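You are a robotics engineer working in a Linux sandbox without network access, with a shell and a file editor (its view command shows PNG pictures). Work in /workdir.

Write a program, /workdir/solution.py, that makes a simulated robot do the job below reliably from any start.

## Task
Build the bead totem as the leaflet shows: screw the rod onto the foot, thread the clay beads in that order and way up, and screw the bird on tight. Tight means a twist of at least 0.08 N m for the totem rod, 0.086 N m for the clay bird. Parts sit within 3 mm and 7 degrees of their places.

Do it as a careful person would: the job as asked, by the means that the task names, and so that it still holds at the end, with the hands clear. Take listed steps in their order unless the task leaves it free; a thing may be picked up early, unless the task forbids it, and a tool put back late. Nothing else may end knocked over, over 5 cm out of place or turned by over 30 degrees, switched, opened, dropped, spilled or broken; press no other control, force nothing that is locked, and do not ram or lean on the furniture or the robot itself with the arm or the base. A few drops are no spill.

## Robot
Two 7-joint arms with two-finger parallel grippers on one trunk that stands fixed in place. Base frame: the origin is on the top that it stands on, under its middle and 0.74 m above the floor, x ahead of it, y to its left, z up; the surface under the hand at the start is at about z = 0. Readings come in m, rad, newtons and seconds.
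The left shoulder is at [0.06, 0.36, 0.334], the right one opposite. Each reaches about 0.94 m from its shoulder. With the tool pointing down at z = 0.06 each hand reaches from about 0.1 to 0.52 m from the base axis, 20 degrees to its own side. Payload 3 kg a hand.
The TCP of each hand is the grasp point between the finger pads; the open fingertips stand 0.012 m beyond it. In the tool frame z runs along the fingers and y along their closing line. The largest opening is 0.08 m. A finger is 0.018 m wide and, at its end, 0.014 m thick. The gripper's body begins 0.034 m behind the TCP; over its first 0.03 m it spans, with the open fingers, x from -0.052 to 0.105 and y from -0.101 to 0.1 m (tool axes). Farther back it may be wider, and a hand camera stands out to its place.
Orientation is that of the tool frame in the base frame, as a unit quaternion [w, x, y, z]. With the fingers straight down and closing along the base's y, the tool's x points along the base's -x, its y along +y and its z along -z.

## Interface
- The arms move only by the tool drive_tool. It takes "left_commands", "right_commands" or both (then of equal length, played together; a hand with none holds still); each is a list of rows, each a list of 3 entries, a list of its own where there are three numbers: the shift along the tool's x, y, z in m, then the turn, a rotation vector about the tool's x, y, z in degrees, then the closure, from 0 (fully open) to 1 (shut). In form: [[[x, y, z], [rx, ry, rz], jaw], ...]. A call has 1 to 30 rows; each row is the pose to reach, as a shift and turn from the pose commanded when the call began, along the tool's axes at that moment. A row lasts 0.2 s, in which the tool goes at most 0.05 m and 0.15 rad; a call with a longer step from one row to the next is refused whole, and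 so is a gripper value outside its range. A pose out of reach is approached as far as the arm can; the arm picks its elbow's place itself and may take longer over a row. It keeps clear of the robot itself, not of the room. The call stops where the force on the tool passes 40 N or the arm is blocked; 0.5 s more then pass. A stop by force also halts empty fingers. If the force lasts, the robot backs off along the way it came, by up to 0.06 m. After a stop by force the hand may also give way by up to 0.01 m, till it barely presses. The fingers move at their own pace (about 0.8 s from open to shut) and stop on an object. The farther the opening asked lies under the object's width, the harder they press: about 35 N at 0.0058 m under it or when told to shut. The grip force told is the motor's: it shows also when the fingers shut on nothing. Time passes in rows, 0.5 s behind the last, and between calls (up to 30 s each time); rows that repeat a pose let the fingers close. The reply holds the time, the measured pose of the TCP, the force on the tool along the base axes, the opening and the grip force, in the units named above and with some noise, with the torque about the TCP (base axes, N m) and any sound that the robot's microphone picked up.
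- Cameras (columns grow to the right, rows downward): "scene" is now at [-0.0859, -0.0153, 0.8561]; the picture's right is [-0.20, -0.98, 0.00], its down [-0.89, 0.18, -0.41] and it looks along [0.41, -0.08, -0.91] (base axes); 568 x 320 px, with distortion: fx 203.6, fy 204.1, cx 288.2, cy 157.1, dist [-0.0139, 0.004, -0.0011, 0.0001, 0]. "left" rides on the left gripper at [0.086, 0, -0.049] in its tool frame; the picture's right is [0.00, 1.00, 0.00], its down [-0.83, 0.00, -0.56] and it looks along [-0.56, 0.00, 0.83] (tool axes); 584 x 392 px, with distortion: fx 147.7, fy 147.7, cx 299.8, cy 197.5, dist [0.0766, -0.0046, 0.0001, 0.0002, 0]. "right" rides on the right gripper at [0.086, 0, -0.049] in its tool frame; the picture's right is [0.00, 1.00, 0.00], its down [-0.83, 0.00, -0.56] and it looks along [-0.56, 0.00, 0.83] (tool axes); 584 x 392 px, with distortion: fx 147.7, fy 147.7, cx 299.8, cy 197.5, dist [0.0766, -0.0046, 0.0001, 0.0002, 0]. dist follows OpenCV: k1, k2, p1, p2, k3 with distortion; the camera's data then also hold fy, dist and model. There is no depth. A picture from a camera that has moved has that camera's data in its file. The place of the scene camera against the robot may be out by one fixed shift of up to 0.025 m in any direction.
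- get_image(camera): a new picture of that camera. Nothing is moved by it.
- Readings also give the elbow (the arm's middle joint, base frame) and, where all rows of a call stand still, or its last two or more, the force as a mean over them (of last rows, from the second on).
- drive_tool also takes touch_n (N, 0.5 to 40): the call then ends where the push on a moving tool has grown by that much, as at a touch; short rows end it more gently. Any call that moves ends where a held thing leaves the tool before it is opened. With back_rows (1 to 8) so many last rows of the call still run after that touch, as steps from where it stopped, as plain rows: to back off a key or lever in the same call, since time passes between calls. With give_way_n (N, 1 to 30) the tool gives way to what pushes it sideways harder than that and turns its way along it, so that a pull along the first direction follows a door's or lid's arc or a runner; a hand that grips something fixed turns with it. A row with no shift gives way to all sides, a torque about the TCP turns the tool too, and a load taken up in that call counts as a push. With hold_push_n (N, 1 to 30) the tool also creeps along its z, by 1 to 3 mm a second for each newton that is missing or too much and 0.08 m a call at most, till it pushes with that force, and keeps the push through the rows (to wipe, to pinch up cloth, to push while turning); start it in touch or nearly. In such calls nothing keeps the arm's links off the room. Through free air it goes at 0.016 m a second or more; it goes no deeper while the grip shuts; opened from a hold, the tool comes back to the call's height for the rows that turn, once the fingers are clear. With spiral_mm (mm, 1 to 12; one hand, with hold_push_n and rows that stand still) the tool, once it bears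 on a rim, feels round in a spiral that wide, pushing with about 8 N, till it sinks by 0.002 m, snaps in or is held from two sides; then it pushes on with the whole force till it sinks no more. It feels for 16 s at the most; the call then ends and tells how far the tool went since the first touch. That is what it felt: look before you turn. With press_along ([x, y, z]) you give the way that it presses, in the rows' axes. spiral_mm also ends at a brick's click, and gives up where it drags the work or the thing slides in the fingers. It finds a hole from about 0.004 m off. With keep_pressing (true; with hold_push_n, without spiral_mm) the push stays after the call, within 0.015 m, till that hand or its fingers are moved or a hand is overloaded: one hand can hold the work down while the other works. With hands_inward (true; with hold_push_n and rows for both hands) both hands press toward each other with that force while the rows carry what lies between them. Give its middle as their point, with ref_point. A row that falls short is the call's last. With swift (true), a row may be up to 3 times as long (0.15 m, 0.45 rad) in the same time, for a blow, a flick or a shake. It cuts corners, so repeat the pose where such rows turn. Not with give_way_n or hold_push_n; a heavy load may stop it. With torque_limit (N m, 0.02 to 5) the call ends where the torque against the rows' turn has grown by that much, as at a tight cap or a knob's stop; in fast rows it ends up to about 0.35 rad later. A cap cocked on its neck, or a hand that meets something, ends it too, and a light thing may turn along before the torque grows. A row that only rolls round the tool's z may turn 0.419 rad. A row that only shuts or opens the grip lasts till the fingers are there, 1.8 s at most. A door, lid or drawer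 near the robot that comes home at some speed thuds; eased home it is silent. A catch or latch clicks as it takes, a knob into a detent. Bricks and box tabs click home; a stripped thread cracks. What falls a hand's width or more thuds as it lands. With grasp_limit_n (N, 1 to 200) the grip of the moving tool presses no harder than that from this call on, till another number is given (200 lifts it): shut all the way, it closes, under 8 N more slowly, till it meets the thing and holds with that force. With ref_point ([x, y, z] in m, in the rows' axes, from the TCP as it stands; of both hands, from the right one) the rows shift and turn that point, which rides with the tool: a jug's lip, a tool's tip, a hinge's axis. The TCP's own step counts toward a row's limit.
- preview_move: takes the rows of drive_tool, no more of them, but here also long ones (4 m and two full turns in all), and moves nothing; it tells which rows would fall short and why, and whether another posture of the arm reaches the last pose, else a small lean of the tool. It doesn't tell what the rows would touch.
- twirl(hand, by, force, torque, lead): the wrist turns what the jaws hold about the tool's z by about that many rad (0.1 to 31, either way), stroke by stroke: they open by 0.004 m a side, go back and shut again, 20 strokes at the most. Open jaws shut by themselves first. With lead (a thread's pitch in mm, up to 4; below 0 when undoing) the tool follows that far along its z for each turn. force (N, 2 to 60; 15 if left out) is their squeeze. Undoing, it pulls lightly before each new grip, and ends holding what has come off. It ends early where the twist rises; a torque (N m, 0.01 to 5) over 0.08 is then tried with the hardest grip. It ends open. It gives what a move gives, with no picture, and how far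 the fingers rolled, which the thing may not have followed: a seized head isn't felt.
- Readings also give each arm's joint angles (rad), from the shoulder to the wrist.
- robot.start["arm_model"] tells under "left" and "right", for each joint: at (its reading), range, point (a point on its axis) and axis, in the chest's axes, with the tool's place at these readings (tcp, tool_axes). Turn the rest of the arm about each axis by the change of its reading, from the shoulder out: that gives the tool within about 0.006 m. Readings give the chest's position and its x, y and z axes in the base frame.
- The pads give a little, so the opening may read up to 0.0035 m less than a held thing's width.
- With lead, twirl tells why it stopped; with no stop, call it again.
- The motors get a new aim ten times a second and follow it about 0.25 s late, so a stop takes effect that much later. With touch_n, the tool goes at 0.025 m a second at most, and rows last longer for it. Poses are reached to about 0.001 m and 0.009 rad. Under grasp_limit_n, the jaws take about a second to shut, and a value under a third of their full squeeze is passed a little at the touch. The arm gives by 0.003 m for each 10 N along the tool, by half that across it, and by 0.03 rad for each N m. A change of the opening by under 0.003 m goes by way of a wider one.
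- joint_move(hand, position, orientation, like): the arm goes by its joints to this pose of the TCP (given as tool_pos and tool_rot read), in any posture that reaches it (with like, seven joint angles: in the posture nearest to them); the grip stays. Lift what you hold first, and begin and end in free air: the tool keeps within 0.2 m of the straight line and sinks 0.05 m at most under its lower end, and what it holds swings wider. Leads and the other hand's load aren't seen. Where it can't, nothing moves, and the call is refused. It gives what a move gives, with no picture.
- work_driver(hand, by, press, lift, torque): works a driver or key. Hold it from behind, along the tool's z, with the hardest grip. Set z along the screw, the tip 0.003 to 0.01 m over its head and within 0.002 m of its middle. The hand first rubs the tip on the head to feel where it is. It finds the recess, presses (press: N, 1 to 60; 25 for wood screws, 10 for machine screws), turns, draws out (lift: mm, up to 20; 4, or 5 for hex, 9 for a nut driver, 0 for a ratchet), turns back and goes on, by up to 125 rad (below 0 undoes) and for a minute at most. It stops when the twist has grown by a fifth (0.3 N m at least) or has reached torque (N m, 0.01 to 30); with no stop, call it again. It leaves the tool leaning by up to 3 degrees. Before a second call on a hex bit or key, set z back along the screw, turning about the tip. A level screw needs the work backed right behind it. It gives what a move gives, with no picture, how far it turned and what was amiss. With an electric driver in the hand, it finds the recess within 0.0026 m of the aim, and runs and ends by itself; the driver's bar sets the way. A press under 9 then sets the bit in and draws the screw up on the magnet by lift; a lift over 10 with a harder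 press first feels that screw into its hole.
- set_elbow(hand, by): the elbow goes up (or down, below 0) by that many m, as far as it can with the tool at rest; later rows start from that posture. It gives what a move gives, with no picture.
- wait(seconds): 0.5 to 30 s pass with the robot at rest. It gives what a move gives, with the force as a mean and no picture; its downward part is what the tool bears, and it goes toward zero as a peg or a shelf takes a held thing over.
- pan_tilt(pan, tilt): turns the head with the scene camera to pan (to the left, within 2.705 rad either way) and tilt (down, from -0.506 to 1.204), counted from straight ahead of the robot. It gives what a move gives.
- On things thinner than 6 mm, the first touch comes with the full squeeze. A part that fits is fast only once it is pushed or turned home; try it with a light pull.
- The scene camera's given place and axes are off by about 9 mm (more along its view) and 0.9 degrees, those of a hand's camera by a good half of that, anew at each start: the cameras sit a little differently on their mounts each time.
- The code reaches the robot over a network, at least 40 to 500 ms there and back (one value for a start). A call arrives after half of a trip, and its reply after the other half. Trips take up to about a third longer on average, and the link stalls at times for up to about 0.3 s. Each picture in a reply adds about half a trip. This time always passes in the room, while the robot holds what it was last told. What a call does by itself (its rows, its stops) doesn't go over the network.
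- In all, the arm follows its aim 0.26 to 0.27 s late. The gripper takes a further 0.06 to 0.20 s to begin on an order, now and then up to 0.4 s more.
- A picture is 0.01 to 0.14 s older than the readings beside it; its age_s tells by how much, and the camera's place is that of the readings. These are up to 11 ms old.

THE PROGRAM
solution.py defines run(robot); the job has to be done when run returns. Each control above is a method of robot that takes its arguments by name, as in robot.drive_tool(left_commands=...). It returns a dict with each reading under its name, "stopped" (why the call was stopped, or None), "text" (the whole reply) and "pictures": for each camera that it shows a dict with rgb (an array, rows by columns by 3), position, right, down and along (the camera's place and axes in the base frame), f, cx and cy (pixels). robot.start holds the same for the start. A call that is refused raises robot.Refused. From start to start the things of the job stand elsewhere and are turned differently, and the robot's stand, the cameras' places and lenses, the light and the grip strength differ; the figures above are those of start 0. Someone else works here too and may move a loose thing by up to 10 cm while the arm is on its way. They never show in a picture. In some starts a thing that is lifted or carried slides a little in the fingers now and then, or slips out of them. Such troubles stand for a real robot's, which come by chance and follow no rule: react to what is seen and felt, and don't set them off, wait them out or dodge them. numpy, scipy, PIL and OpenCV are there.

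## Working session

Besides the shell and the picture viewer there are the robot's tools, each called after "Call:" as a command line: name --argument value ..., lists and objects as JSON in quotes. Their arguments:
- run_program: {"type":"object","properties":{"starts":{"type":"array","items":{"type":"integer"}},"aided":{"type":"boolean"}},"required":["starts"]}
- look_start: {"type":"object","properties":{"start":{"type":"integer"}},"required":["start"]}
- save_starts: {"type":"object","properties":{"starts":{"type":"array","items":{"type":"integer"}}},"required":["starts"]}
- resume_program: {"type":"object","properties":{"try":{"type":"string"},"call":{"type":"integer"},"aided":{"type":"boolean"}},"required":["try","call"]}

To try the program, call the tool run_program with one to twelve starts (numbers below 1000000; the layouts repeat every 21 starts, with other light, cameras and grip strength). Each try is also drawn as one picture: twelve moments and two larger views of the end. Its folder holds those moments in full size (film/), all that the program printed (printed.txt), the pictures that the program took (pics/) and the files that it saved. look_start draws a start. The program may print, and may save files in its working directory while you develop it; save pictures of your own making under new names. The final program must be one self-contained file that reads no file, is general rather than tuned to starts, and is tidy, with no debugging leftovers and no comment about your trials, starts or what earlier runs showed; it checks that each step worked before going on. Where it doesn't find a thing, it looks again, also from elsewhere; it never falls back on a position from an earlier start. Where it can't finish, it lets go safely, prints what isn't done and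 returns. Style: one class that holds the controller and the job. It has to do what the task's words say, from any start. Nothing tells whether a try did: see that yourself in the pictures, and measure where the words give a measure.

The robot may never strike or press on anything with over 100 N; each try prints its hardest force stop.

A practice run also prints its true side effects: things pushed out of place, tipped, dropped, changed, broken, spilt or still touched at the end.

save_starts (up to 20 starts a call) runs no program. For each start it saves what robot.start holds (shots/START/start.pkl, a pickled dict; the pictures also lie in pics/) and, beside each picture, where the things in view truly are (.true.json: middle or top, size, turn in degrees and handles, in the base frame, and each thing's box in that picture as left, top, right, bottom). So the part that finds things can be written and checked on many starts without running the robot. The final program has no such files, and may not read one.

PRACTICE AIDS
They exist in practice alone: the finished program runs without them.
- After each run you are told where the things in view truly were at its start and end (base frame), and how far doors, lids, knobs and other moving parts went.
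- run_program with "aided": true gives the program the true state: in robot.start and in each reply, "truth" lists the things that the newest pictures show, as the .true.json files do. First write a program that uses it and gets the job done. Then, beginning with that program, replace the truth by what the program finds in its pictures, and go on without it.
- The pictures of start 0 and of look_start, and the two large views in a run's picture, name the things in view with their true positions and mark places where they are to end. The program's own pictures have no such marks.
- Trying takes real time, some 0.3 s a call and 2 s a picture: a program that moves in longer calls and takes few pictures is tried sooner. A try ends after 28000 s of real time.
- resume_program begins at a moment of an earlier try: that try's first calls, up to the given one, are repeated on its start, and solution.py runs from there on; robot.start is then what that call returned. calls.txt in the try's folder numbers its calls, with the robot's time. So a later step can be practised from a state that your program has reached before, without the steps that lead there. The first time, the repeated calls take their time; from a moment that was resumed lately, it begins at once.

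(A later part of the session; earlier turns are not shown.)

```bash
cd /workdir; ls; ls src dev runs; wc -l src/* dev/*.py
```

```text
dev
pics
runs
shots
solution.py
src
start0
truth.txt
v
dev:
base.py
build.sh
cal1.py
devbase.py
e1.py
e2.py
e3.py
e4.py
e5.py
e6.py
e7.py
e8.py
kin.py
lg.py
mock.py
mont.py
ns.py
ov.py
shapefit.py
t1.py
t2.py
t3.py
t4.py
t5.py
t6.py

runs:
002_start1
004_start0
005_start0
006_start0
007_start0
007_start1
007_start3
007_start6
008_start14
008_start9
009_start0
009_start10
009_start3
009_start6
010_start10
011_start10
012_start3
013_start3

src:
0_head.py
1_geom.py
2_shapes.py
3_plan.py
4_move.py
7_skills.py
  101 src/0_head.py
   55 src/1_geom.py
   34 src/2_shapes.py
  170 src/3_plan.py
   75 src/4_move.py
  209 src/7_skills.py
   88 dev/base.py
   36 dev/cal1.py
   45 dev/devbase.py
   26 dev/e1.py
   17 dev/e2.py
   26 dev/e3.py
    7 dev/e4.py
   29 dev/e5.py
   38 dev/e6.py
   13 dev/e7.py
   12 dev/e8.py
   27 dev/kin.py
   11 dev/lg.py
   30 dev/mock.py
   16 dev/mont.py
   12 dev/ns.py
   29 dev/ov.py
   77 dev/shapefit.py
   22 dev/t1.py
   18 dev/t2.py
   18 dev/t3.py
   10 dev/t4.py
    8 dev/t5.py
   12 dev/t6.py
 1271 total
```

```bash
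cd /workdir; cat src/0_head.py src/1_geom.py src/2_shapes.py
```

```text
"""Builds the bead totem: screws the rod onto the foot, threads the beads, screws the bird on.

A pose is a 4 x 4 matrix in the base frame. The frame of a part lies in the middle of its
underside, with z up along its bore; the bird looks along its x. Lengths are in metres, except in
the outlines of the parts and of the robot, which are in millimetres.
"""
from types import SimpleNamespace

import cv2
import numpy as np
from scipy import ndimage
from scipy.optimize import least_squares
from scipy.spatial.transform import Rotation

HANDS = ("left", "right")
SIDE = {"left": 1, "right": -1}
OTHER = {"left": "right", "right": "left"}
UP = np.array([0.0, 0.0, 1.0])

# The beads as the leaflet orders them, from the bottom up.
BEADS = ("drum", "ball", "flower", "bowl", "barrel", "block", "wheel", "cone")

# Turned outlines as (radius, height) pairs, the way up that the leaflet shows.
PROFILES = {
    "foot": [(67.5, 0), (67.5, 22), (36, 32)],
    "drum": [(22, 0), (26.8, 2), (26.8, 17.5), (10, 20)],
    "ball": [(13, 0), (17.2, 5), (19.7, 11), (19.7, 19), (17.2, 25), (13, 30)],
    "bowl": [(10, 0), (21.5, 8), (23.9, 13), (23.9, 20), (9, 21)],
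    "barrel": [(10.7, 0), (14, 4.5), (14, 13.5), (10.7, 18)],
    "wheel": [(9, 0), (22, 3.2), (22, 12), (9, 16)],
    "cone": [(20.8, 0), (20.8, 8), (9, 24)],
}
# Per part: its width between the pads, the lowest and highest level at which it is that wide, and
# the number of directions round its axis from which it is gripped.
GRIPS = {
    "rod": (0.008, 0.147, 0.177, 16), "drum": (0.054, 0.002, 0.018, 16), "ball": (0.040, 0.011, 0.019, 16),
    "flower": (0.052, 0.001, 0.015, 8), "bowl": (0.048, 0.012, 0.020, 16), "barrel": (0.028, 0.004, 0.014, 16),
    "block": (0.032, 0.001, 0.019, 4), "wheel": (0.044, 0.003, 0.012, 16), "cone": (0.042, 0.000, 0.008, 16),
    "bird": (0.026, 0.017, 0.025, 2),
}
BIRD_HEAD = np.array([0.014, 0.0, 0.038])
FOOT_TOP, STUD_TOP = 0.032, 0.043
NUT_TOP, ROD_TOP, BIRD_SEAT = 0.048, 0.223, 0.213
LEAFLET_WIDTH, LEAFLET_DEPTH, LEAFLET_HEIGHT = 0.42, 0.145, 0.265
PITCH = 0.001
SNUG_NM = 0.07
TIGHT_NM = (0.125, 0.105, 0.092)  # the first that the grip and the loose foot can bear

PAD = np.array([0.0, 0.0, 0.003])  # middle of the finger pads in the tool frame
FULL_OPENING = 0.08
CARRY_N, PIVOT_N = 20.0, 4.0
LOWERING_TILT = np.radians(74)  # the hand and its camera then pass beside the rod
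SAFE_Z = 0.29
PARKED = (0.2, -0.1, -0.9, 1.7, 0.0, 1.5, -0.8)

# The arm's links as (length, offset, twist) and the distance from the wrist to the TCP.
LINKS = [(0, 0.334, 0), (0, 0, -90), (0, 0.316, 90), (0.0825, 0, 90), (-0.0825, 0.384, -90),
         (0, 0, 90), (0.088, 0, 90)]
WRIST_TO_TCP = 0.207
# Balls that cover the right arm, as (link, x, y, z, radius); link 6 is the tool frame.
# The left arm is its mirror image.
ARM_BALLS = np.array(
    [(0, 0, 0, -250, 72), (0, 0, 0, -180, 66), (0, 0, -15, -115, 66), (0, 0, -70, 0, 68),
     (1, 0, 0, 0, 66), (1, 0, 0, 70, 68), (1, 0, -115, 15, 66), (1, 0, -180, 0, 64),
     (2, 0, 0, -80, 62), (2, 82, 55, 0, 62), (3, 0, 0, 0, 60), (3, 0, 0, 55, 62),
     (3, -82, 80, 0, 62), (4, 0, 0, -230, 60), (4, 0, 52, -185, 50), (4, 0, 78, -130, 38),
     (4, 0, 90, -75, 40), (4, 0, 80, 0, 60), (4, 0, 30, 0, 56), (5, 0, 0, 10, 54),
     (5, 45, 10, 0, 52), (5, 88, 42, 0, 52), (5, 88, 0, 0, 52), (5, 88, -35, 0, 50),
     (6, 0, 0, -130, 50), (6, 0, -65, -130, 30), (6, 0, 70, -110, 22), (6, 0, 0, -90, 35)]
    + [(6, 0, y, z, 27) for y in (-80, -55, -28, 0, 28, 55, 80) for z in (-56, -86)]
    + [(6, 91, 0, -65, 21), (6, 62, 0, -78, 14), (6, 40, 0, -87, 14),
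       (6, -40, -7, -53, 17), (6, -40, 7, -53, 17), (6, -40, 0, -68, 21)], float)
# Balls that cover a finger, as (y beyond its pad, z, radius).
FINGER_BALLS = np.array([(7, 4, 11), (13, -12, 13), (14, -27, 15)], float)
# Balls that cover the camera post and the feet of the arms, in the base frame.
STAND_BALLS = np.array(
    [(0, 0, 15, 64), (0, 0, 55, 56)]
    + [(x, y, 100, 18) for x in range(-115, 66, 20) for y in (-12, 12)]
    + [(-0.22 * z, 0, 100 + z, 32) for z in range(20, 660, 40)] + [(-120, 0, 840, 120)]
    + [(x, y, 45, 88) for x in (-20, 50) for y in (-360, 360)], float)


class TotemBuilder:
    """The controller and the job."""

    def __init__(self, robot):
        self.robot = robot
        self.now = robot.start
        self.random = np.random.default_rng(1)
        model = robot.start["arm_model"]
        self.limits = {hand: np.array(model[hand]["range"]).T for hand in HANDS}
        self.mount = {hand: np.array(model[hand]["point"][0][:2]) for hand in HANDS}
        self.jaw = dict.fromkeys(HANDS, 0.0)
        self.camera_error = {hand: np.eye(4) for hand in HANDS}
        self.shapes = self.make_shapes()
        self.places = {}  # poses of the things that stand on the table
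        self.held = dict.fromkeys(HANDS)  # name and pose in the tool frame of what a hand holds
        self.mounted = []
        self.leaflets = []
        self.clutter = np.zeros((0, 4))

    # ------------------------------------------------------------------ geometry

    @staticmethod
    def frame(position=(0, 0, 0), turn=(0, 0, 0)):
        pose = np.eye(4)
        pose[:3, :3] = Rotation.from_rotvec(np.array(turn, float)).as_matrix()
        pose[:3, 3] = position
        return pose

    @staticmethod
    def apply(pose, points):
        return np.asarray(points) @ pose[:3, :3].T + pose[:3, 3]

    @staticmethod
    def shifted(pose, shift):
        moved = np.array(pose)
        moved[..., :3, 3] += shift
        return moved

    @staticmethod
    def at_height(pose, z):
        moved = np.array(pose)
        moved[..., 2, 3] = z
        return moved

    @staticmethod
    def turn_of(pose):
        return Rotation.from_matrix(pose[..., :3, :3]).as_rotvec()

    @staticmethod
    def yaw_of(pose):
        return np.arctan2(pose[1, 0], pose[0, 0])

    @staticmethod
    def tilt_of(pose):
        return np.arccos(np.clip(pose[2, 2], -1, 1))

    def about(self, point, turn):
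        """The motion that turns about a point."""
        return self.frame(point, turn) @ self.frame(-np.asarray(point))

    def pointing(self, position, yaw, tilt=0.0):
        """A tool pose with the camera toward yaw and the fingers tilted that way from straight down."""
        return (self.frame(position, yaw * UP) @ self.frame(turn=(np.pi, 0, 0))
                @ self.frame(turn=(0, tilt, 0)))

    def between(self, start, goal, share):
        """The pose on the way on which the middle of the pads goes straight."""
        pad = self.frame(PAD)
        step = np.linalg.inv(start @ pad) @ goal @ pad
        part = np.zeros_like(step) + np.eye(4)
        part[..., :3, :3] = Rotation.from_rotvec(share * self.turn_of(step)).as_matrix()
        part[..., :3, 3] = share * step[..., :3, 3]
        return start @ pad @ part @ self.frame(-PAD)

    @staticmethod
    def make_shapes():
        """Per part, the corner points of the convex pieces that it is made of."""
        def turned(profile, count=36):
            angles = np.linspace(0, 2 * np.pi, count, endpoint=False)
            return np.array([(r * np.cos(a), r * np.sin(a), z) for r, z in profile for a in angles])

        sphere = turned([(np.cos(a), np.sin(a)) for a in np.linspace(-1.45, 1.45, 13)], 24)
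        cube = np.array([(x, y, z) for x in (-1, 1) for y in (-1, 1) for z in (-1, 1)])
        shapes = {name: [turned(profile)] for name, profile in PROFILES.items()}
        shapes["rod"] = [turned([(r, low), (r, high)], 24) for r, low, high in ((13, 0, 16), (4, 16, 177), (3, 177, 191))]
        shapes["block"] = [np.vstack([cube * (edge + (15, 15, 9)) for edge in np.eye(3)]) + (0, 0, 10)]
        shapes["flower"] = [turned([(20, 0), (20, 16)], 16)] + [
            turned([(9.6, 0), (9.6, 16)], 16) + (17.6 * np.cos(a), 17.6 * np.sin(a), 0)
            for a in (np.arange(8) + 0.5) * np.pi / 4]
        shapes["bird"] = [turned([(11.6, 0), (11.6, 14)], 24), sphere * (21.5, 13.1, 11.8) + (0, 0, 23),
                          sphere * 8.3 + 1000 * BIRD_HEAD,
                          Rotation.from_rotvec((0, 0.58, 0)).apply(cube * (10, 5.9, 2.9)) + (-21.8, 0, 32)]
        return {name: [piece / 1000 for piece in pieces] for name, pieces in shapes.items()}

    def height(self, name):
        return np.vstack(self.shapes[name])[:, 2].max()

    def radius(self, name):
        return np.linalg.norm(np.vstack(self.shapes[name])[:, :2], axis=1).max()

    def seat(self, name):
        """The pose in which a part belongs on the foot."""
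        if name in BEADS:
            z = NUT_TOP + sum(self.height(bead) for bead in BEADS[:BEADS.index(name)])
        else:
            z = FOOT_TOP if name == "rod" else BIRD_SEAT
        return self.frame((*self.places["foot"][:2, 3], z))
```

```bash
cd /workdir; cat src/3_plan.py src/4_move.py
```

```text
    # ------------------------------------------------------------------ arm model and planning

    def link_frames(self, hand, joints):
        """The frames of all links for each row of joint angles, and the Jacobians."""
        side = -SIDE[hand]
        signs = np.array([side, 1, side, -1, side, -1, side])
        angles = np.atleast_2d(joints) * signs + [0, 0, 0, 0, 0, np.pi, np.pi]
        pose, frames = self.frame((*self.mount[hand], 0)), []
        for (length, offset, twist), angle in zip(LINKS, angles.T):
            spin = np.tile(np.eye(4), (len(angle), 1, 1))
            spin[:, 0, 0] = spin[:, 1, 1] = np.cos(angle)
            spin[:, 1, 0], spin[:, 0, 1], spin[:, 2, 3] = np.sin(angle), -np.sin(angle), offset
            cos, sin = np.cos(np.radians(twist)), np.sin(np.radians(twist))
            bend = np.array([[1, 0, 0, length], [0, cos, -sin, 0], [0, sin, cos, 0], [0, 0, 0, 1]])
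            pose = pose @ bend @ spin
            frames.append(pose)
        frames = np.stack(frames, 1)
        frames[:, 6, :3, 3] += WRIST_TO_TCP * frames[:, 6, :3, 2]
        axes = frames[:, :, :3, 2] * signs[:, None]
        levers = frames[:, 6:, :3, 3] - frames[:, :, :3, 3]
        return frames, np.concatenate([np.cross(axes, levers), axes], 2).transpose(0, 2, 1)

    def solve(self, hand, joints, goals, rounds=4):
        """Joint angles that reach the goals with the least change, as the arm itself picks them."""
        joints = np.array(joints, float, ndmin=2)
        for _ in range(rounds):
            frames, jacobian = self.link_frames(hand, joints)
            tool = frames[:, 6]
            miss = np.hstack([(goals - tool)[:, :3, 3],
                              self.turn_of(goals[..., :3, :3] @ tool[:, :3, :3].transpose(0, 2, 1))])
            back = jacobian.transpose(0, 2, 1)
            step = (back @ np.linalg.solve(jacobian @ back + 1e-4 * np.eye(6), miss[..., None]))[..., 0]
            joints += step * np.minimum(1, 0.4 / (abs(step).max(1, keepdims=True) + 1e-9))
        return joints, abs(miss).max(1) < 1e-3

    def arm_balls(self, hand, joints, opening):
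        """Middles and radii of the balls that cover the arm; the six of the fingers come last."""
        fingers = [(6, 0, side * (500 * opening + y), z, r) for y, z, r in FINGER_BALLS for side in (1, -1)]
        balls = np.vstack([ARM_BALLS, fingers])
        link = balls[:, 0].astype(int)
        balls[np.arange(len(balls)), 2 + link % 2] *= -SIDE[hand]
        frames = self.link_frames(hand, joints)[0][:, link]
        middles = np.einsum("nbij,bj->nbi", frames[..., :3, :3], balls[:, 1:4] / 1000) + frames[..., :3, 3]
        return middles, balls[:, 4] / 1000

    def columns(self, skip=()):
        """What stands on the table, as upright cylinders (x, y, radius, height)."""
        columns = list(self.clutter)
        things = {name: pose for name, pose in self.places.items() if name not in skip}
        if "totem" not in skip:
            things.update({name: self.seat(name) for name in self.mounted})
        for name, pose in things.items():
            for piece in self.shapes[name]:
                points = self.apply(pose, piece)
                middle = (points.min(0) + points.max(0))[:2] / 2
                columns.append((*middle, np.linalg.norm(points[:, :2] - middle, axis=1).max(), points[:, 2].max()))
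        return np.array(columns).reshape(-1, 4)

    def room_distance(self, points, skip=()):
        """The distance from each point to the nearest thing on the table."""
        nearest = np.ones(points.shape[:-1])
        for x, y, radius, height in self.columns(skip):
            beside = np.hypot(points[..., 0] - x, points[..., 1] - y) - radius
            above = points[..., 2] - height
            nearest = np.minimum(nearest, np.hypot(beside.clip(0), above.clip(0))
                                 + np.maximum(beside, above).clip(None, 0))
        for pose in self.leaflets:
            x, y, z = np.moveaxis(self.apply(np.linalg.inv(pose), points), -1, 0)
            face = (z * LEAFLET_DEPTH - x * LEAFLET_HEIGHT) / np.hypot(LEAFLET_DEPTH, LEAFLET_HEIGHT)
            wedge = np.max([face, x - LEAFLET_DEPTH, z - LEAFLET_HEIGHT], 0).clip(0)
            nearest = np.minimum(nearest, np.hypot(wedge, (abs(y) - LEAFLET_WIDTH / 2).clip(0)) - 0.008)
        return nearest

    def clearance(self, hand, joints, opening, skip=()):
        """For each row of joint angles, the least room left beyond the safety margins."""
        def gaps(middles, radii, others, other_radii):
            squares = ((middles ** 2).sum(-1)[..., None] + (others ** 2).sum(-1)[..., None, :]
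                       - 2 * middles @ np.swapaxes(others, -1, -2))
            return (np.sqrt(squares.clip(0)) - radii[:, None] - other_radii).min((1, 2))

        balls, radii = self.arm_balls(hand, joints, opening)
        link = np.append(ARM_BALLS[:, 0], [7] * 6)
        moving, outer, gripper = link >= 2, link >= 5, link >= 6
        forearm = (link == 4) & (np.append(ARM_BALLS[:, 3], [0] * 6) < 0)
        padded = radii + np.select([link == 7, link == 6], [0.002, 0.003], 0.015)
        other, other_radii = self.arm_balls(OTHER[hand], self.joints(OTHER[hand]), FULL_OPENING)
        room = [(self.room_distance(balls[:, gripper], skip) - padded[gripper]).min(1),
                (self.room_distance(balls[:, moving & ~gripper]) - padded[moving & ~gripper]).min(1),
                (balls[..., 2] - padded)[:, moving & (link < 7)].min(1),
                gaps(balls[:, moving], padded[moving] + 0.004, STAND_BALLS[:, :3] / 1000, STAND_BALLS[:, 3] / 1000),
                gaps(balls[:, moving], radii[moving] + 0.022, other, other_radii),
                gaps(balls[:, outer], radii[outer] + 0.01, balls[:, ~moving], radii[~moving]),
                gaps(balls[:, gripper], radii[gripper], balls[:, forearm], radii[forearm]) * 2]
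        if self.held[hand] and "load" not in skip:
            name, grip = self.held[hand]
            corners = self.apply(grip, np.vstack(self.shapes[name])[::7])
            tools = self.link_frames(hand, joints)[0][:, 6]
            load = corners @ tools[:, :3, :3].transpose(0, 2, 1) + tools[:, None, :3, 3]
            room.append(np.minimum(self.room_distance(load, skip), load[..., 2]).min(1) - 0.01)
        return np.min(room, 0)

    def joint_room(self, hand, joints):
        low, high = self.limits[hand]
        return np.minimum(joints - low, high - joints).min(-1)

    def postures(self, hand, goals, count):
        """Several postures for each goal: the index of the goal and the joint angles of each."""
        index = np.repeat(np.arange(len(goals)), count)
        reach = (goals[:, :2, 3] - WRIST_TO_TCP * goals[:, :2, 2] - self.mount[hand])[index]
        swing = np.tile(np.linspace(-1.3, 1.3, count), len(goals))
        seeds = self.random.normal([0, 0.2, 0, 2.2, 0, 1.0, -0.8], [0.1, 0.4, 0.1, 0.2, 1.3, 0.4, 1.5], (len(index), 7))
        seeds[:, 0] += swing - SIDE[hand] * np.arctan2(reach[:, 1], reach[:, 0])
        seeds[:, 2] -= swing
        joints, reached = self.solve(hand, seeds, goals[index], 30)
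        middle = self.limits[hand].mean(0)
        joints = (joints - middle + np.pi) % (2 * np.pi) - np.pi + middle
        usable = reached & (self.joint_room(hand, joints) > 0.05)
        return index[usable], joints[usable]

    def rate_routes(self, hand, routes, opening, skip=(), count=8):
        """The ways in which the arm can follow routes of tool poses, the best first."""
        routes = np.array(routes)
        index, first = self.postures(hand, routes[:, 0], count)
        joints, clear, slack = first, np.ones(len(index)), np.ones(len(index))
        stops = [routes[:, 0]]
        for start, goal in zip(np.swapaxes(routes, 0, 1), np.swapaxes(routes, 0, 1)[1:]):
            step = np.linalg.inv(start) @ goal
            size = max(np.linalg.norm(step[:, :3, 3], axis=1).max() / 0.03,
                       np.linalg.norm(self.turn_of(step), axis=1).max() / 0.2)
            stops += [self.between(start, goal, share) for share in np.linspace(0, 1, int(size) + 2)[1:]]
        for stop in stops:
            if not len(index):
                return []
            before, (joints, reached) = joints, self.solve(hand, joints, stop[index])
            clear = np.minimum(clear, self.clearance(hand, joints, opening, skip))
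            slack = np.min([slack, self.joint_room(hand, joints), joints[:, 3] - 0.65], 0)
            keep = reached & (clear > 0) & (slack > 0.05) & (abs(joints - before).max(1) < 0.55)
            index, first, joints, clear, slack = (values[keep] for values in (index, first, joints, clear, slack))
        costs = 4 * np.exp(-clear / 0.008) + 3 * np.exp(-slack / 0.15) + 0.25 * first[:, 2] ** 2
        return [SimpleNamespace(hand=hand, index=index[k], route=routes[index[k]], first=first[k],
                                last=joints[k], cost=costs[k]) for k in np.argsort(costs)]

    def joint_path(self, hand, goal):
        """Postures that lead to the goal along clear straight lines in joint space, or None."""
        start, opening = self.joints(hand), self.opening(hand)
        ends = np.array([start, goal])
        at_ends = self.clearance(hand, ends, opening) - 0.004

        def clear(a, b):
            line = np.linspace(a, b, int(abs(b - a).max() / 0.04) + 2)
            needed = (at_ends + 0.03 * abs(line[:, None] - ends).max(2)).min(1).clip(None, 0.02)
            return (self.clearance(hand, line, opening) > needed).all()

        if clear(start, goal):
            return [goal]
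        low, high = self.limits[hand]
        spread = self.random.uniform(0.1, 0.8, (600, 1))
        vias = (start + (goal - start) * self.random.uniform(0, 1, (600, 1))
                + spread * self.random.normal(size=(600, 7))).clip(low + 0.1, high - 0.1)
        vias = vias[self.clearance(hand, vias, opening) > 0.03]
        vias = sorted(vias, key=lambda via: np.linalg.norm(via - start) + np.linalg.norm(via - goal))
        from_start, to_goal = [], []
        for via in vias[:150]:
            leaves, arrives = clear(start, via), clear(via, goal)
            if leaves and arrives:
                return [via, goal]
            from_start += [via] * bool(leaves)
            to_goal += [via] * bool(arrives)
        return next(([a, b, goal] for a in from_start[:12] for b in to_goal[:12] if clear(a, b)), None)

    # ------------------------------------------------------------------ moving

    def tool(self, hand):
        w, x, y, z = self.now[hand + "_tool_rot"]
        return self.frame(self.now[hand + "_tool_pos"], Rotation.from_quat([x, y, z, w]).as_rotvec())

    def joints(self, hand):
        return np.array(self.now[hand + "_joint angles"])

    def opening(self, hand):
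        return self.now[hand + "_opening"]

    def command(self, control, **arguments):
        """Calls a control of the robot and tells why it stopped, if it did."""
        self.now = getattr(self.robot, control)(**arguments)
        return self.now["stopped"]

    def row(self, hand, step):
        return [step[:3, 3].tolist(), np.degrees(self.turn_of(step)).tolist(), self.jaw[hand]]

    def move(self, hand, goal, speed=0.15, **options):
        """Moves the tool straight to a pose and lets it come to rest; tells why it stopped, if it did."""
        for _ in range(6):
            step = np.linalg.inv(self.tool(hand)) @ goal
            size = max(np.linalg.norm(step[:3, 3]) / (0.2 * speed),
                       np.linalg.norm(self.turn_of(step)) / min(0.14, 0.05 + speed / 2))
            shares = np.linspace(0, 1, int(size) + 2)[1:]
            rows = [self.row(hand, self.between(np.eye(4), step, share)) for share in shares[:28]]
            stopped = self.command("drive_tool", **{hand + "_commands": rows + rows[-1:] * 2}, **options)
            if stopped or len(shares) <= 28:
                return stopped
        return "the pose is out of reach"

    def settle(self, hand, goal, within=0.0005, speed=0.1):
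        """Moves to a pose and takes out what the arm leaves over sideways."""
        for _ in range(4):
            stopped = self.move(hand, goal, speed)
            tool = self.tool(hand)
            miss = (tool - goal)[:3, 3] * (1, 1, 0.4)
            if stopped or (np.linalg.norm(miss) < within and np.linalg.norm((tool - goal)[:3, 2]) < 0.012):
                break
        return stopped

    def set_jaw(self, hand, opening, force=200.0):
        self.jaw[hand] = float(np.clip(1 - opening / FULL_OPENING, 0, 1))
        self.command("drive_tool", **{hand + "_commands": [self.row(hand, np.eye(4))] * 2}, grasp_limit_n=force)

    def joint_line(self, hand, goal, splits=2):
        """Goes to a posture by the joints, in shorter pieces where the robot refuses the whole."""
        pose = self.link_frames(hand, goal)[0][0, 6]
        x, y, z, w = Rotation.from_matrix(pose[:3, :3]).as_quat().tolist()
        try:
            self.command("joint_move", hand=hand, position=pose[:3, 3].tolist(), orientation=[w, x, y, z],
                         like=goal.tolist())
        except self.robot.Refused:
            return (splits > 0 and self.joint_line(hand, (self.joints(hand) + goal) / 2, splits - 1)
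                    and self.joint_line(hand, goal, splits - 1))
        return abs(self.joints(hand) - goal).max() < 0.2

    def travel(self, hand, goal):
        """Takes the arm to a posture round everything known; tells whether it got there."""
        if abs(self.joints(hand) - goal).max() < 0.01:
            return True
        path = self.joint_path(hand, goal)
        return path is not None and all(self.joint_line(hand, joints) for joints in path)

    def enter(self, ways):
        """Travels to the start of the best of these ways that can be reached, and returns that way."""
        ways = sorted(ways, key=lambda way: way.cost + 0.15 * np.linalg.norm(way.first - self.joints(way.hand)))
        return next((way for way in ways[:5] if self.travel(way.hand, way.first)), None)

    def park(self, hand):
        """Takes a hand up and out to its own side, clear of the work and of the other arm."""
        return self.travel(hand, np.array(PARKED))
```

```bash
cd /workdir; cat src/7_skills.py; cat dev/devbase.py dev/e6.py dev/build.sh
```

```text
    # ------------------------------------------------------------------ handling the parts

    def above_table(self, tool):
        """The tool pose, raised as far as the fingertips need."""
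        tips = self.apply(tool, [(x, 0, 0.012) for x in (-0.009, 0.009)])
        return self.shifted(tool, max(0, 0.002 - tips[:, 2].min()) * UP)

    def grip_choices(self, name):
        """Sets of grips as (tool poses, width, whether the part can be mounted so), the best first."""
        width, low, high, count = GRIPS[name]

        def around(leans, spins, level=(low + high) / 2, pad=PAD):
            return [self.places[name] @ self.pointing(level * UP, spin, lean) @ self.frame(-pad)
                    for lean in np.radians(leans) for spin in np.radians(spins)]

        square, oblique = np.arange(count) * 360 / count, np.arange(0, 360, 11.25)
        yield around([0], square), width, True
        for leans in ([15, -15], [30, -25, 42]):
            yield around(leans, square), width, name in BEADS
        if name == "bird":
            yield around([0, 20, 35, 48, 57], oblique[abs(oblique % 180 - 90) > 20], high, 2.3 * PAD), 0.05, False
        else:
            yield around([0, 15, -15, 30, -25, 42], oblique), 2 * self.radius(name), name in PROFILES

    def ways_to_grip(self, name):
        """The ways of either hand to a part, as upright as there is room for."""
        ways = []
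        mounting = {hand: self.mounting_cost(hand, name) for hand in HANDS}
        for rank, (grips, width, final) in enumerate(self.grip_choices(name)):
            routes = [[grip @ self.frame((0, 0, -0.05)), grip] for grip in map(self.above_table, grips)]
            opening = min(FULL_OPENING, width + 0.02)
            for hand in HANDS:
                for way in self.rate_routes(hand, routes, opening, skip=(name,), count=max(10, 200 // len(routes))):
                    way.cost += 1.5 * rank + (mounting[hand] if final else 4)
                    way.opening, way.final = opening, final
                    ways.append(way)
            if sum(way.cost < 3 + 1.5 * rank for way in ways) > 4:
                break
        return ways

    def pick(self, name):
        """Picks a part up from the table; tells with which hand and whether it can be mounted so."""
        way = self.enter(self.ways_to_grip(name))
        self.require(way, f"no hand reaches the {name}")
        hand, planned = way.hand, self.places[name]
        self.locate(hand, name)
        near, grip = self.places[name] @ np.linalg.inv(planned) @ way.route
        self.jaw[hand] = 1 - way.opening / FULL_OPENING
        self.move(hand, self.between(near, grip, 0.2))
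        self.require(not self.move(hand, grip, touch_n=5), f"the fingers met something at the {name}")
        self.settle(hand, grip, 0.001)
        self.look(hand, name + "_around")
        self.set_jaw(hand, 0, CARRY_N)
        self.require(self.opening(hand) > 0.003, f"the fingers did not close on the {name}")
        self.held[hand] = name, np.linalg.inv(self.tool(hand)) @ self.places.pop(name)
        if way.final:
            self.held[hand][1][1, 3] = 0
        self.look(hand, name + "_gripped")
        self.move(hand, near, 0.05)
        self.check_grip(hand)
        return hand, way.final

    def set_down(self, hand):
        """Stands the held part upright on a free spot where it is easy to grip."""
        name, grip = self.held[hand]
        spots = np.array([(x, y, 0) for x in np.arange(0.2, 0.47, 0.02) for y in np.arange(-0.45, 0.3, 0.02)])
        room = np.min([self.room_distance(spots) - 0.06,
                       np.linalg.norm(spots - self.places["foot"][:3, 3], axis=1) - 0.16,
                       *(np.linalg.norm(spots[:, :2] - mount, axis=1) - 0.28 for mount in self.mount.values())], 0)
        downs = [self.frame(spot, spin * UP) @ np.linalg.inv(grip)
                 for spot in spots[np.argsort(-room)[:16:3]] for spin in np.arange(12) * np.pi / 6]
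        way = self.enter(self.rate_routes(hand, [[self.shifted(down, 0.05 * UP), down] for down in downs],
                                          FULL_OPENING, skip=("load",)))
        self.require(way, f"there is no room to set the {name} down")
        self.check_grip(hand)
        self.move(hand, self.shifted(way.route[1], 0.008 * UP))
        self.move(hand, self.shifted(way.route[1], -0.003 * UP), 0.008, touch_n=2.5)
        self.places[name] = self.at_height(self.tool(hand) @ grip, 0)
        self.set_jaw(hand, FULL_OPENING)
        self.held[hand] = None
        self.move(hand, way.route[0])

    def ways_to_mount(self, hand):
        """The ways in which a hand can bring what it holds to its seat."""
        name = self.held[hand][0]
        route = self.threading_route if name in BEADS else self.screwing_route
        ways = self.rate_routes(hand, [route(hand, spin) for spin in np.arange(32) * np.pi / 16],
                                GRIPS[name][0] + 0.02, skip=("totem", "foot", "load"), count=12)
        for way in ways:
            way.cost += 0.7 * bool(way.index * GRIPS[name][3] % 32 and name in BEADS)
        return ways

    def mounting_cost(self, hand, name):
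        """How awkward it would be for this hand to mount a part, gripped from above."""
        self.held[hand] = name, np.linalg.inv(self.pointing((np.mean(GRIPS[name][1:3]) + PAD[2]) * UP, 0))
        costs = [way.cost for way in self.ways_to_mount(hand)]
        self.held[hand] = None
        return min(costs, default=10)

    def carry(self, hand):
        """Carries what the hand holds over the totem."""
        way = self.enter(self.ways_to_mount(hand))
        self.require(way, "the hand finds no way to the totem")
        self.check_grip(hand)
        self.locate_totem(hand)
        return way

    def on_axis(self, hand, z, spin=None):
        """The tool pose that holds its part upright on the totem's axis with the underside at z."""
        grip = self.held[hand][1]
        spin = self.yaw_of(self.tool(hand) @ grip) if spin is None else spin
        return self.frame((*self.places["foot"][:2, 3], z), spin * UP) @ np.linalg.inv(grip)

    def contact(self, hand):
        """The lowest and highest level of the held part that the pads bear on."""
        name, grip = self.held[hand]
        _, low, high, _ = GRIPS[name]
        level = self.apply(np.linalg.inv(grip), PAD)[2]
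        return max(low, level - 0.009), min(high, level + 0.009)

    def threading_route(self, hand, spin=None):
        """Tool poses over the rod, on it, tilted aside, down at the bead's seat and drawn back."""
        name, grip = self.held[hand]
        level = np.mean(self.contact(hand))
        release = max(self.seat(name)[2, 3] + 0.004, 0.065 - level)
        swivel = max(ROD_TOP - 0.029 - level, release)
        entered = tilted = self.on_axis(hand, swivel, spin)
        if swivel > release:
            swing = LOWERING_TILT - np.arctan2(entered[2, 0], -entered[2, 2])
            tilted = entered @ self.about(self.apply(grip, level * UP), (0, swing, 0))
        lowered = self.shifted(tilted, (release - swivel) * UP)
        return [self.on_axis(hand, ROD_TOP + 0.04, spin), entered, tilted, lowered, lowered @ self.frame((0, 0, -0.06))]

    def put_over(self, hand, top):
        """Lowers the held part with its hole over the end of the stud or rod at this height."""
        self.settle(hand, self.on_axis(hand, top + 0.008))
        self.check_grip(hand)
        return self.move(hand, self.on_axis(hand, top - 0.008), 0.01, touch_n=3)

    def thread(self, hand):
        """Threads the held bead and guides it down. The bead swivels in a light grip as the hand tilts."""
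        name = self.held[hand][0]
        self.carry(hand)
        self.put_over(hand, ROD_TOP)
        _, entered, tilted, lowered, clear = self.threading_route(hand)
        self.require(not self.move(hand, entered, 0.02, touch_n=10), f"the {name} sticks on the rod")
        if tilted is not entered:
            self.set_jaw(hand, 0, PIVOT_N)
            self.move(hand, tilted, 0.06)
            self.move(hand, lowered, touch_n=10)
        self.set_jaw(hand, min(FULL_OPENING, GRIPS[name][0] + 0.02))
        self.held[hand] = None
        self.move(hand, self.tool(hand) @ self.frame((0, 0, -0.06)))
        self.mounted.append(name)
        self.set_jaw(hand, FULL_OPENING)
        self.look(hand, name + "_seated")

    def roll(self, hand, angle, step, sink=0.0, **options):
        """Sets the jaws, then rolls the tool round its own axis; tells why it stopped, if it did."""
        turns = np.degrees(np.linspace(0, angle, int(abs(angle) / step) + 2)).tolist()
        rows = [[[0, 0, sink], [0, 0, turn], self.jaw[hand]] for turn in turns + turns[-1:]]
        return self.command("drive_tool", **{hand + "_commands": [self.row(hand, np.eye(4))] + rows}, **options)

    def stroke(self, hand, home, gap, angle, torque, **options):
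        """Grips, turns, lets go and swings back home; tells whether the twist reached the torque."""
        self.jaw[hand] = 1.0
        stopped = self.roll(hand, angle, angle / 12, torque_limit=torque, grasp_limit_n=200, **options)
        reached = "torque" in (stopped or "")
        if reached and torque > SNUG_NM:
            self.roll(hand, 0.05, 0.03)
        turned = (self.yaw_of(home) - self.yaw_of(self.tool(hand)) + 1) % (2 * np.pi) - 1
        home[2, 3] -= PITCH * turned / (2 * np.pi)
        self.jaw[hand] = 1 - gap / FULL_OPENING
        self.roll(hand, -turned, 0.4, float(self.tool(hand)[2, 3] - home[2, 3]))
        return reached

    def screwing_route(self, hand, spin):
        top = STUD_TOP if self.held[hand][0] == "rod" else ROD_TOP
        over, on = self.on_axis(hand, top + 0.04, spin), self.on_axis(hand, top - 0.008, spin)
        return [over, on] + [self.on_axis(hand, top - 0.008, spin - turn) for turn in (1.7, 3.4)]

    def screw(self, hand):
        name = self.held[hand][0]
        top, gap = (STUD_TOP, 0.02) if name == "rod" else (ROD_TOP, FULL_OPENING)
        self.carry(hand)
        self.put_over(hand, top)
        self.log("rests at", (self.tool(hand) @ self.held[hand][1])[:3, 3])
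        home = self.on_axis(hand, top - 0.0045)
        self.stroke(hand, home, gap, np.pi, SNUG_NM, hold_push_n=2)
        self.look(hand, name + "_stroke")
        self.require(self.truth[name]["tilt"] < 8, "fell")
        for stroke in range(24):
            if self.stroke(hand, home, gap, np.pi, SNUG_NM):
                self.look(hand, name + "_snug")
                if name == "bird":
                    return print("bird snug", self.ncall)
                if any(self.stroke(hand, home, gap, 0.35, torque) for torque in TIGHT_NM):
                    break
        self.set_jaw(hand, FULL_OPENING)
        self.held[hand] = None
        self.mounted.append(name)
        self.move(hand, self.shifted(self.tool(hand), 0.06 * UP))
        self.look(hand, name + "_seated")

    @staticmethod
    def require(condition, setback):
        if not condition:
            raise RuntimeError(setback)


import pickle, time, traceback
class DevBase(TotemBuilder):
    def __init__(s, robot):
        if 'arm_model' not in robot.start:
            r=[[-2.86234, 2.86234], [-1.72788, 1.72788], [-2.86234, 2.86234], [0.10472, 3.03687], [-2.86234, 2.86234], [-0.57596, 3.12414], [-3.64774, 2.07694]]
            robot.start['arm_model']={h:dict(range=r,point=[[.06,.36*SIDE[h],0]]) for h in HANDS}
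        s.f = open('log.txt', 'w'); s.truth = {}; s.ncall = 0; s.seen(robot.start); s.last = {}
        np.set_printoptions(precision=4, suppress=True, linewidth=200)
        super().__init__(robot)
    def log(s, *a): print(*a, file=s.f, flush=True)
    def seen(s, r):
        for t in r.get('truth') or []:
            n = t['name'].split()[1] if t['name'].startswith(('clay', 'totem')) else t['name'] + (str(int(t['centre'][1] > .25)) if t['name'] == 'leaflet' else str(round(t['centre'][0], 2)))
            s.truth[n] = t
    def changes(s):
        for n, t in s.truth.items():
            v = (t['centre'], t['yaw'], t['tilt'])
            if n in s.last and s.last[n] != v: s.log('        T', n, *v)
            s.last[n] = v
    def command(s, control, **a):
        h = a.get('hand') or ('left' if 'left_commands' in a else 'right' if 'right_commands' in a else getattr(s, 'lh', 'left')); s.lh = h
        try: st = super().command(control, **a)
        except s.robot.Refused as e:
            s.log('  REFUSED', control, h, str(e)[:60], np.round(a.get('like', []), 2)); raise
        s.ncall += 1; r = s.now; s.seen(r)
        ex = {k: v for k, v in r.items() if not k.startswith(('left_', 'right_', 'chest', 'head', 'truth', 'pict', 'text', 'clock', 'stopped in', 'stops so', 'hardest')) and v and 'joints allow' not in k}
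        if 'stopped' in ex: ex['stopped'] = ex['stopped'].split(';')[0]
        who = '/'.join(f.name for f in traceback.extract_stack()[-5:-1] if f.name not in ('command', 'joint_line', '<genexpr>', 'run', 'build', '_run_code', '<module>', '_run_module_as_main'))
        s.log(f'#{s.ncall}', r['clock'], who, h[0], r[h + '_tool_pos'], 'F', r.get(h + '_mean force', r[h + '_force']), 'o', r[h + '_opening'], r[h + '_finger_force'], ex or '', *([r[h + '_joint angles'], np.round(a['like'], 2)] if st and 'like' in a else []))
        s.changes()
        return st
    def raw(s, cam, tag=''):
        r = s.robot.get_image(camera=cam); s.seen(r); s.ncall += 1
        s.save(r['pictures'][cam], cam, tag); s.changes()
        return r['pictures'][cam]
    def save(s, pic, cam, tag):
        pickle.dump(dict(pic=pic, cam=cam, truth=dict(s.truth), r={k: v for k, v in s.now.items() if k not in ('pictures', 'truth')}, state={k: getattr(s, k) for k in ('places', 'held', 'mounted', 'leaflets', 'clutter', 'camera_error', 'jaw')}), open(f'p{s.ncall:03d}_{cam}_{tag}.pkl', 'wb'))
    def true_pose(s, n):
        t = s.truth[n]; return s.frame((*t['centre'][:2], t['foot_top_z'][0]), np.radians(t['yaw']) * UP) @ s.frame((BIRD_OFF if n == 'bird' else 0, 0, 0))
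    def true_world(s):
        s.places = {n: s.true_pose(n) for n in s.shapes if n in s.truth and n not in s.mounted}
        s.leaflets = [s.frame((*t['centre'][:2], 0), np.radians(t['yaw'] + 90) * UP) @ s.frame((-.0965, 0, 0)) for n, t in s.truth.items() if n.startswith('leaflet')]
        s.clutter = np.array([(*t['centre'][:2], max(t['size'][:2]) / 2, t['size'][2]) for n, t in s.truth.items() if n not in s.shapes and not n.startswith('leaflet')]).reshape(-1, 4)
BIRD_OFF = 0.0
class Dev(DevBase):
    def look(s, hand, tag=''): return s.raw(hand, tag)
    def locate(s, hand, name):
        s.look(hand, name + '_above'); p = s.true_pose(name); d = np.linalg.norm((p - s.places[name])[:3, 3]); s.places[name] = p
        s.require(d < .01, name + ' was moved')
    def check_grip(s, hand):
        n = s.held[hand][0]; s.look(hand, n + '_held'); t = s.truth[n]
        s.log('   in hand', s.apply(np.linalg.inv(s.tool(hand)), t['centre']) - s.apply(s.held[hand][1], s.height(n) / 2 * UP), 'tilt', t['tilt'])
        s.require(s.opening(hand) > GRIPS[n][0] - .005, n + ' slipped out')
    def locate_totem(s, hand): s.places['foot'] = s.true_pose('foot')
def run(robot):
    s = Dev(robot)
    for h in HANDS: s.move(h, s.at_height(s.tool(h), .37))
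    s.clutter = np.array([[.3, 0, 2, .265]])
    C = s.room_distance
    s.room_distance = lambda p, skip=(): np.where(p[..., 0] > .2, C(p, skip), p[..., 2] - .2)
    s.park('right')
    for h in HANDS:
        m = SIDE[h]
        for x, y, z, az, tilt in [(.40, .40, .33, 180, 15), (.33, .10, .31, 175, -5), (.30, .10, .31, 135, 40), (.33, .16, .31, 80, 0), (.38, .08, .31, 15, 20), (.33, .05, .31, -70, 10)]:
            w = s.enter(s.rate_routes(h, [[s.pointing([x, m * y, z], m * np.radians(az), np.radians(tilt))]], .08, count=40))
            s.command('wait', seconds=.5); s.raw(h, 'sv')
        s.park(h)
    s.room_distance = C; s.true_world()
    for n in ('rod',) + BEADS + ('bird',):
        for attempt in range(4):
            try:
                h, final = s.pick(n)
                if not final: s.set_down(h); s.park(h); continue
                (s.thread if n in BEADS else s.screw)(h)
                if n == 'bird': return
                s.park(h); break
            except RuntimeError as e:
                s.log('SETBACK', e); h = s.lh; s.command('wait', seconds=2); s.raw(h, n + '_setback'); s.raw('scene'); print(s.ncall, e, s.truth[n]['centre'], s.truth[n]['tilt'])
                if s.held[h] and s.opening(h) > .005 or s.truth[n]['tilt'] > 5: return
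                s.held[h] = None; s.set_jaw(h, .08); s.move(h, s.tool(h) @ s.frame((0, 0, -.04))); s.true_world(); s.park(h)
        else: return
    print('done', s.now['clock'])
#!/bin/sh
cd /workdir
if [ $# -gt 0 ]; then cat src/[0-8]*.py dev/devbase.py "$@" > solution.py; else cat src/[0-9]*.py > solution.py; fi
python3 -c "import solution"
```

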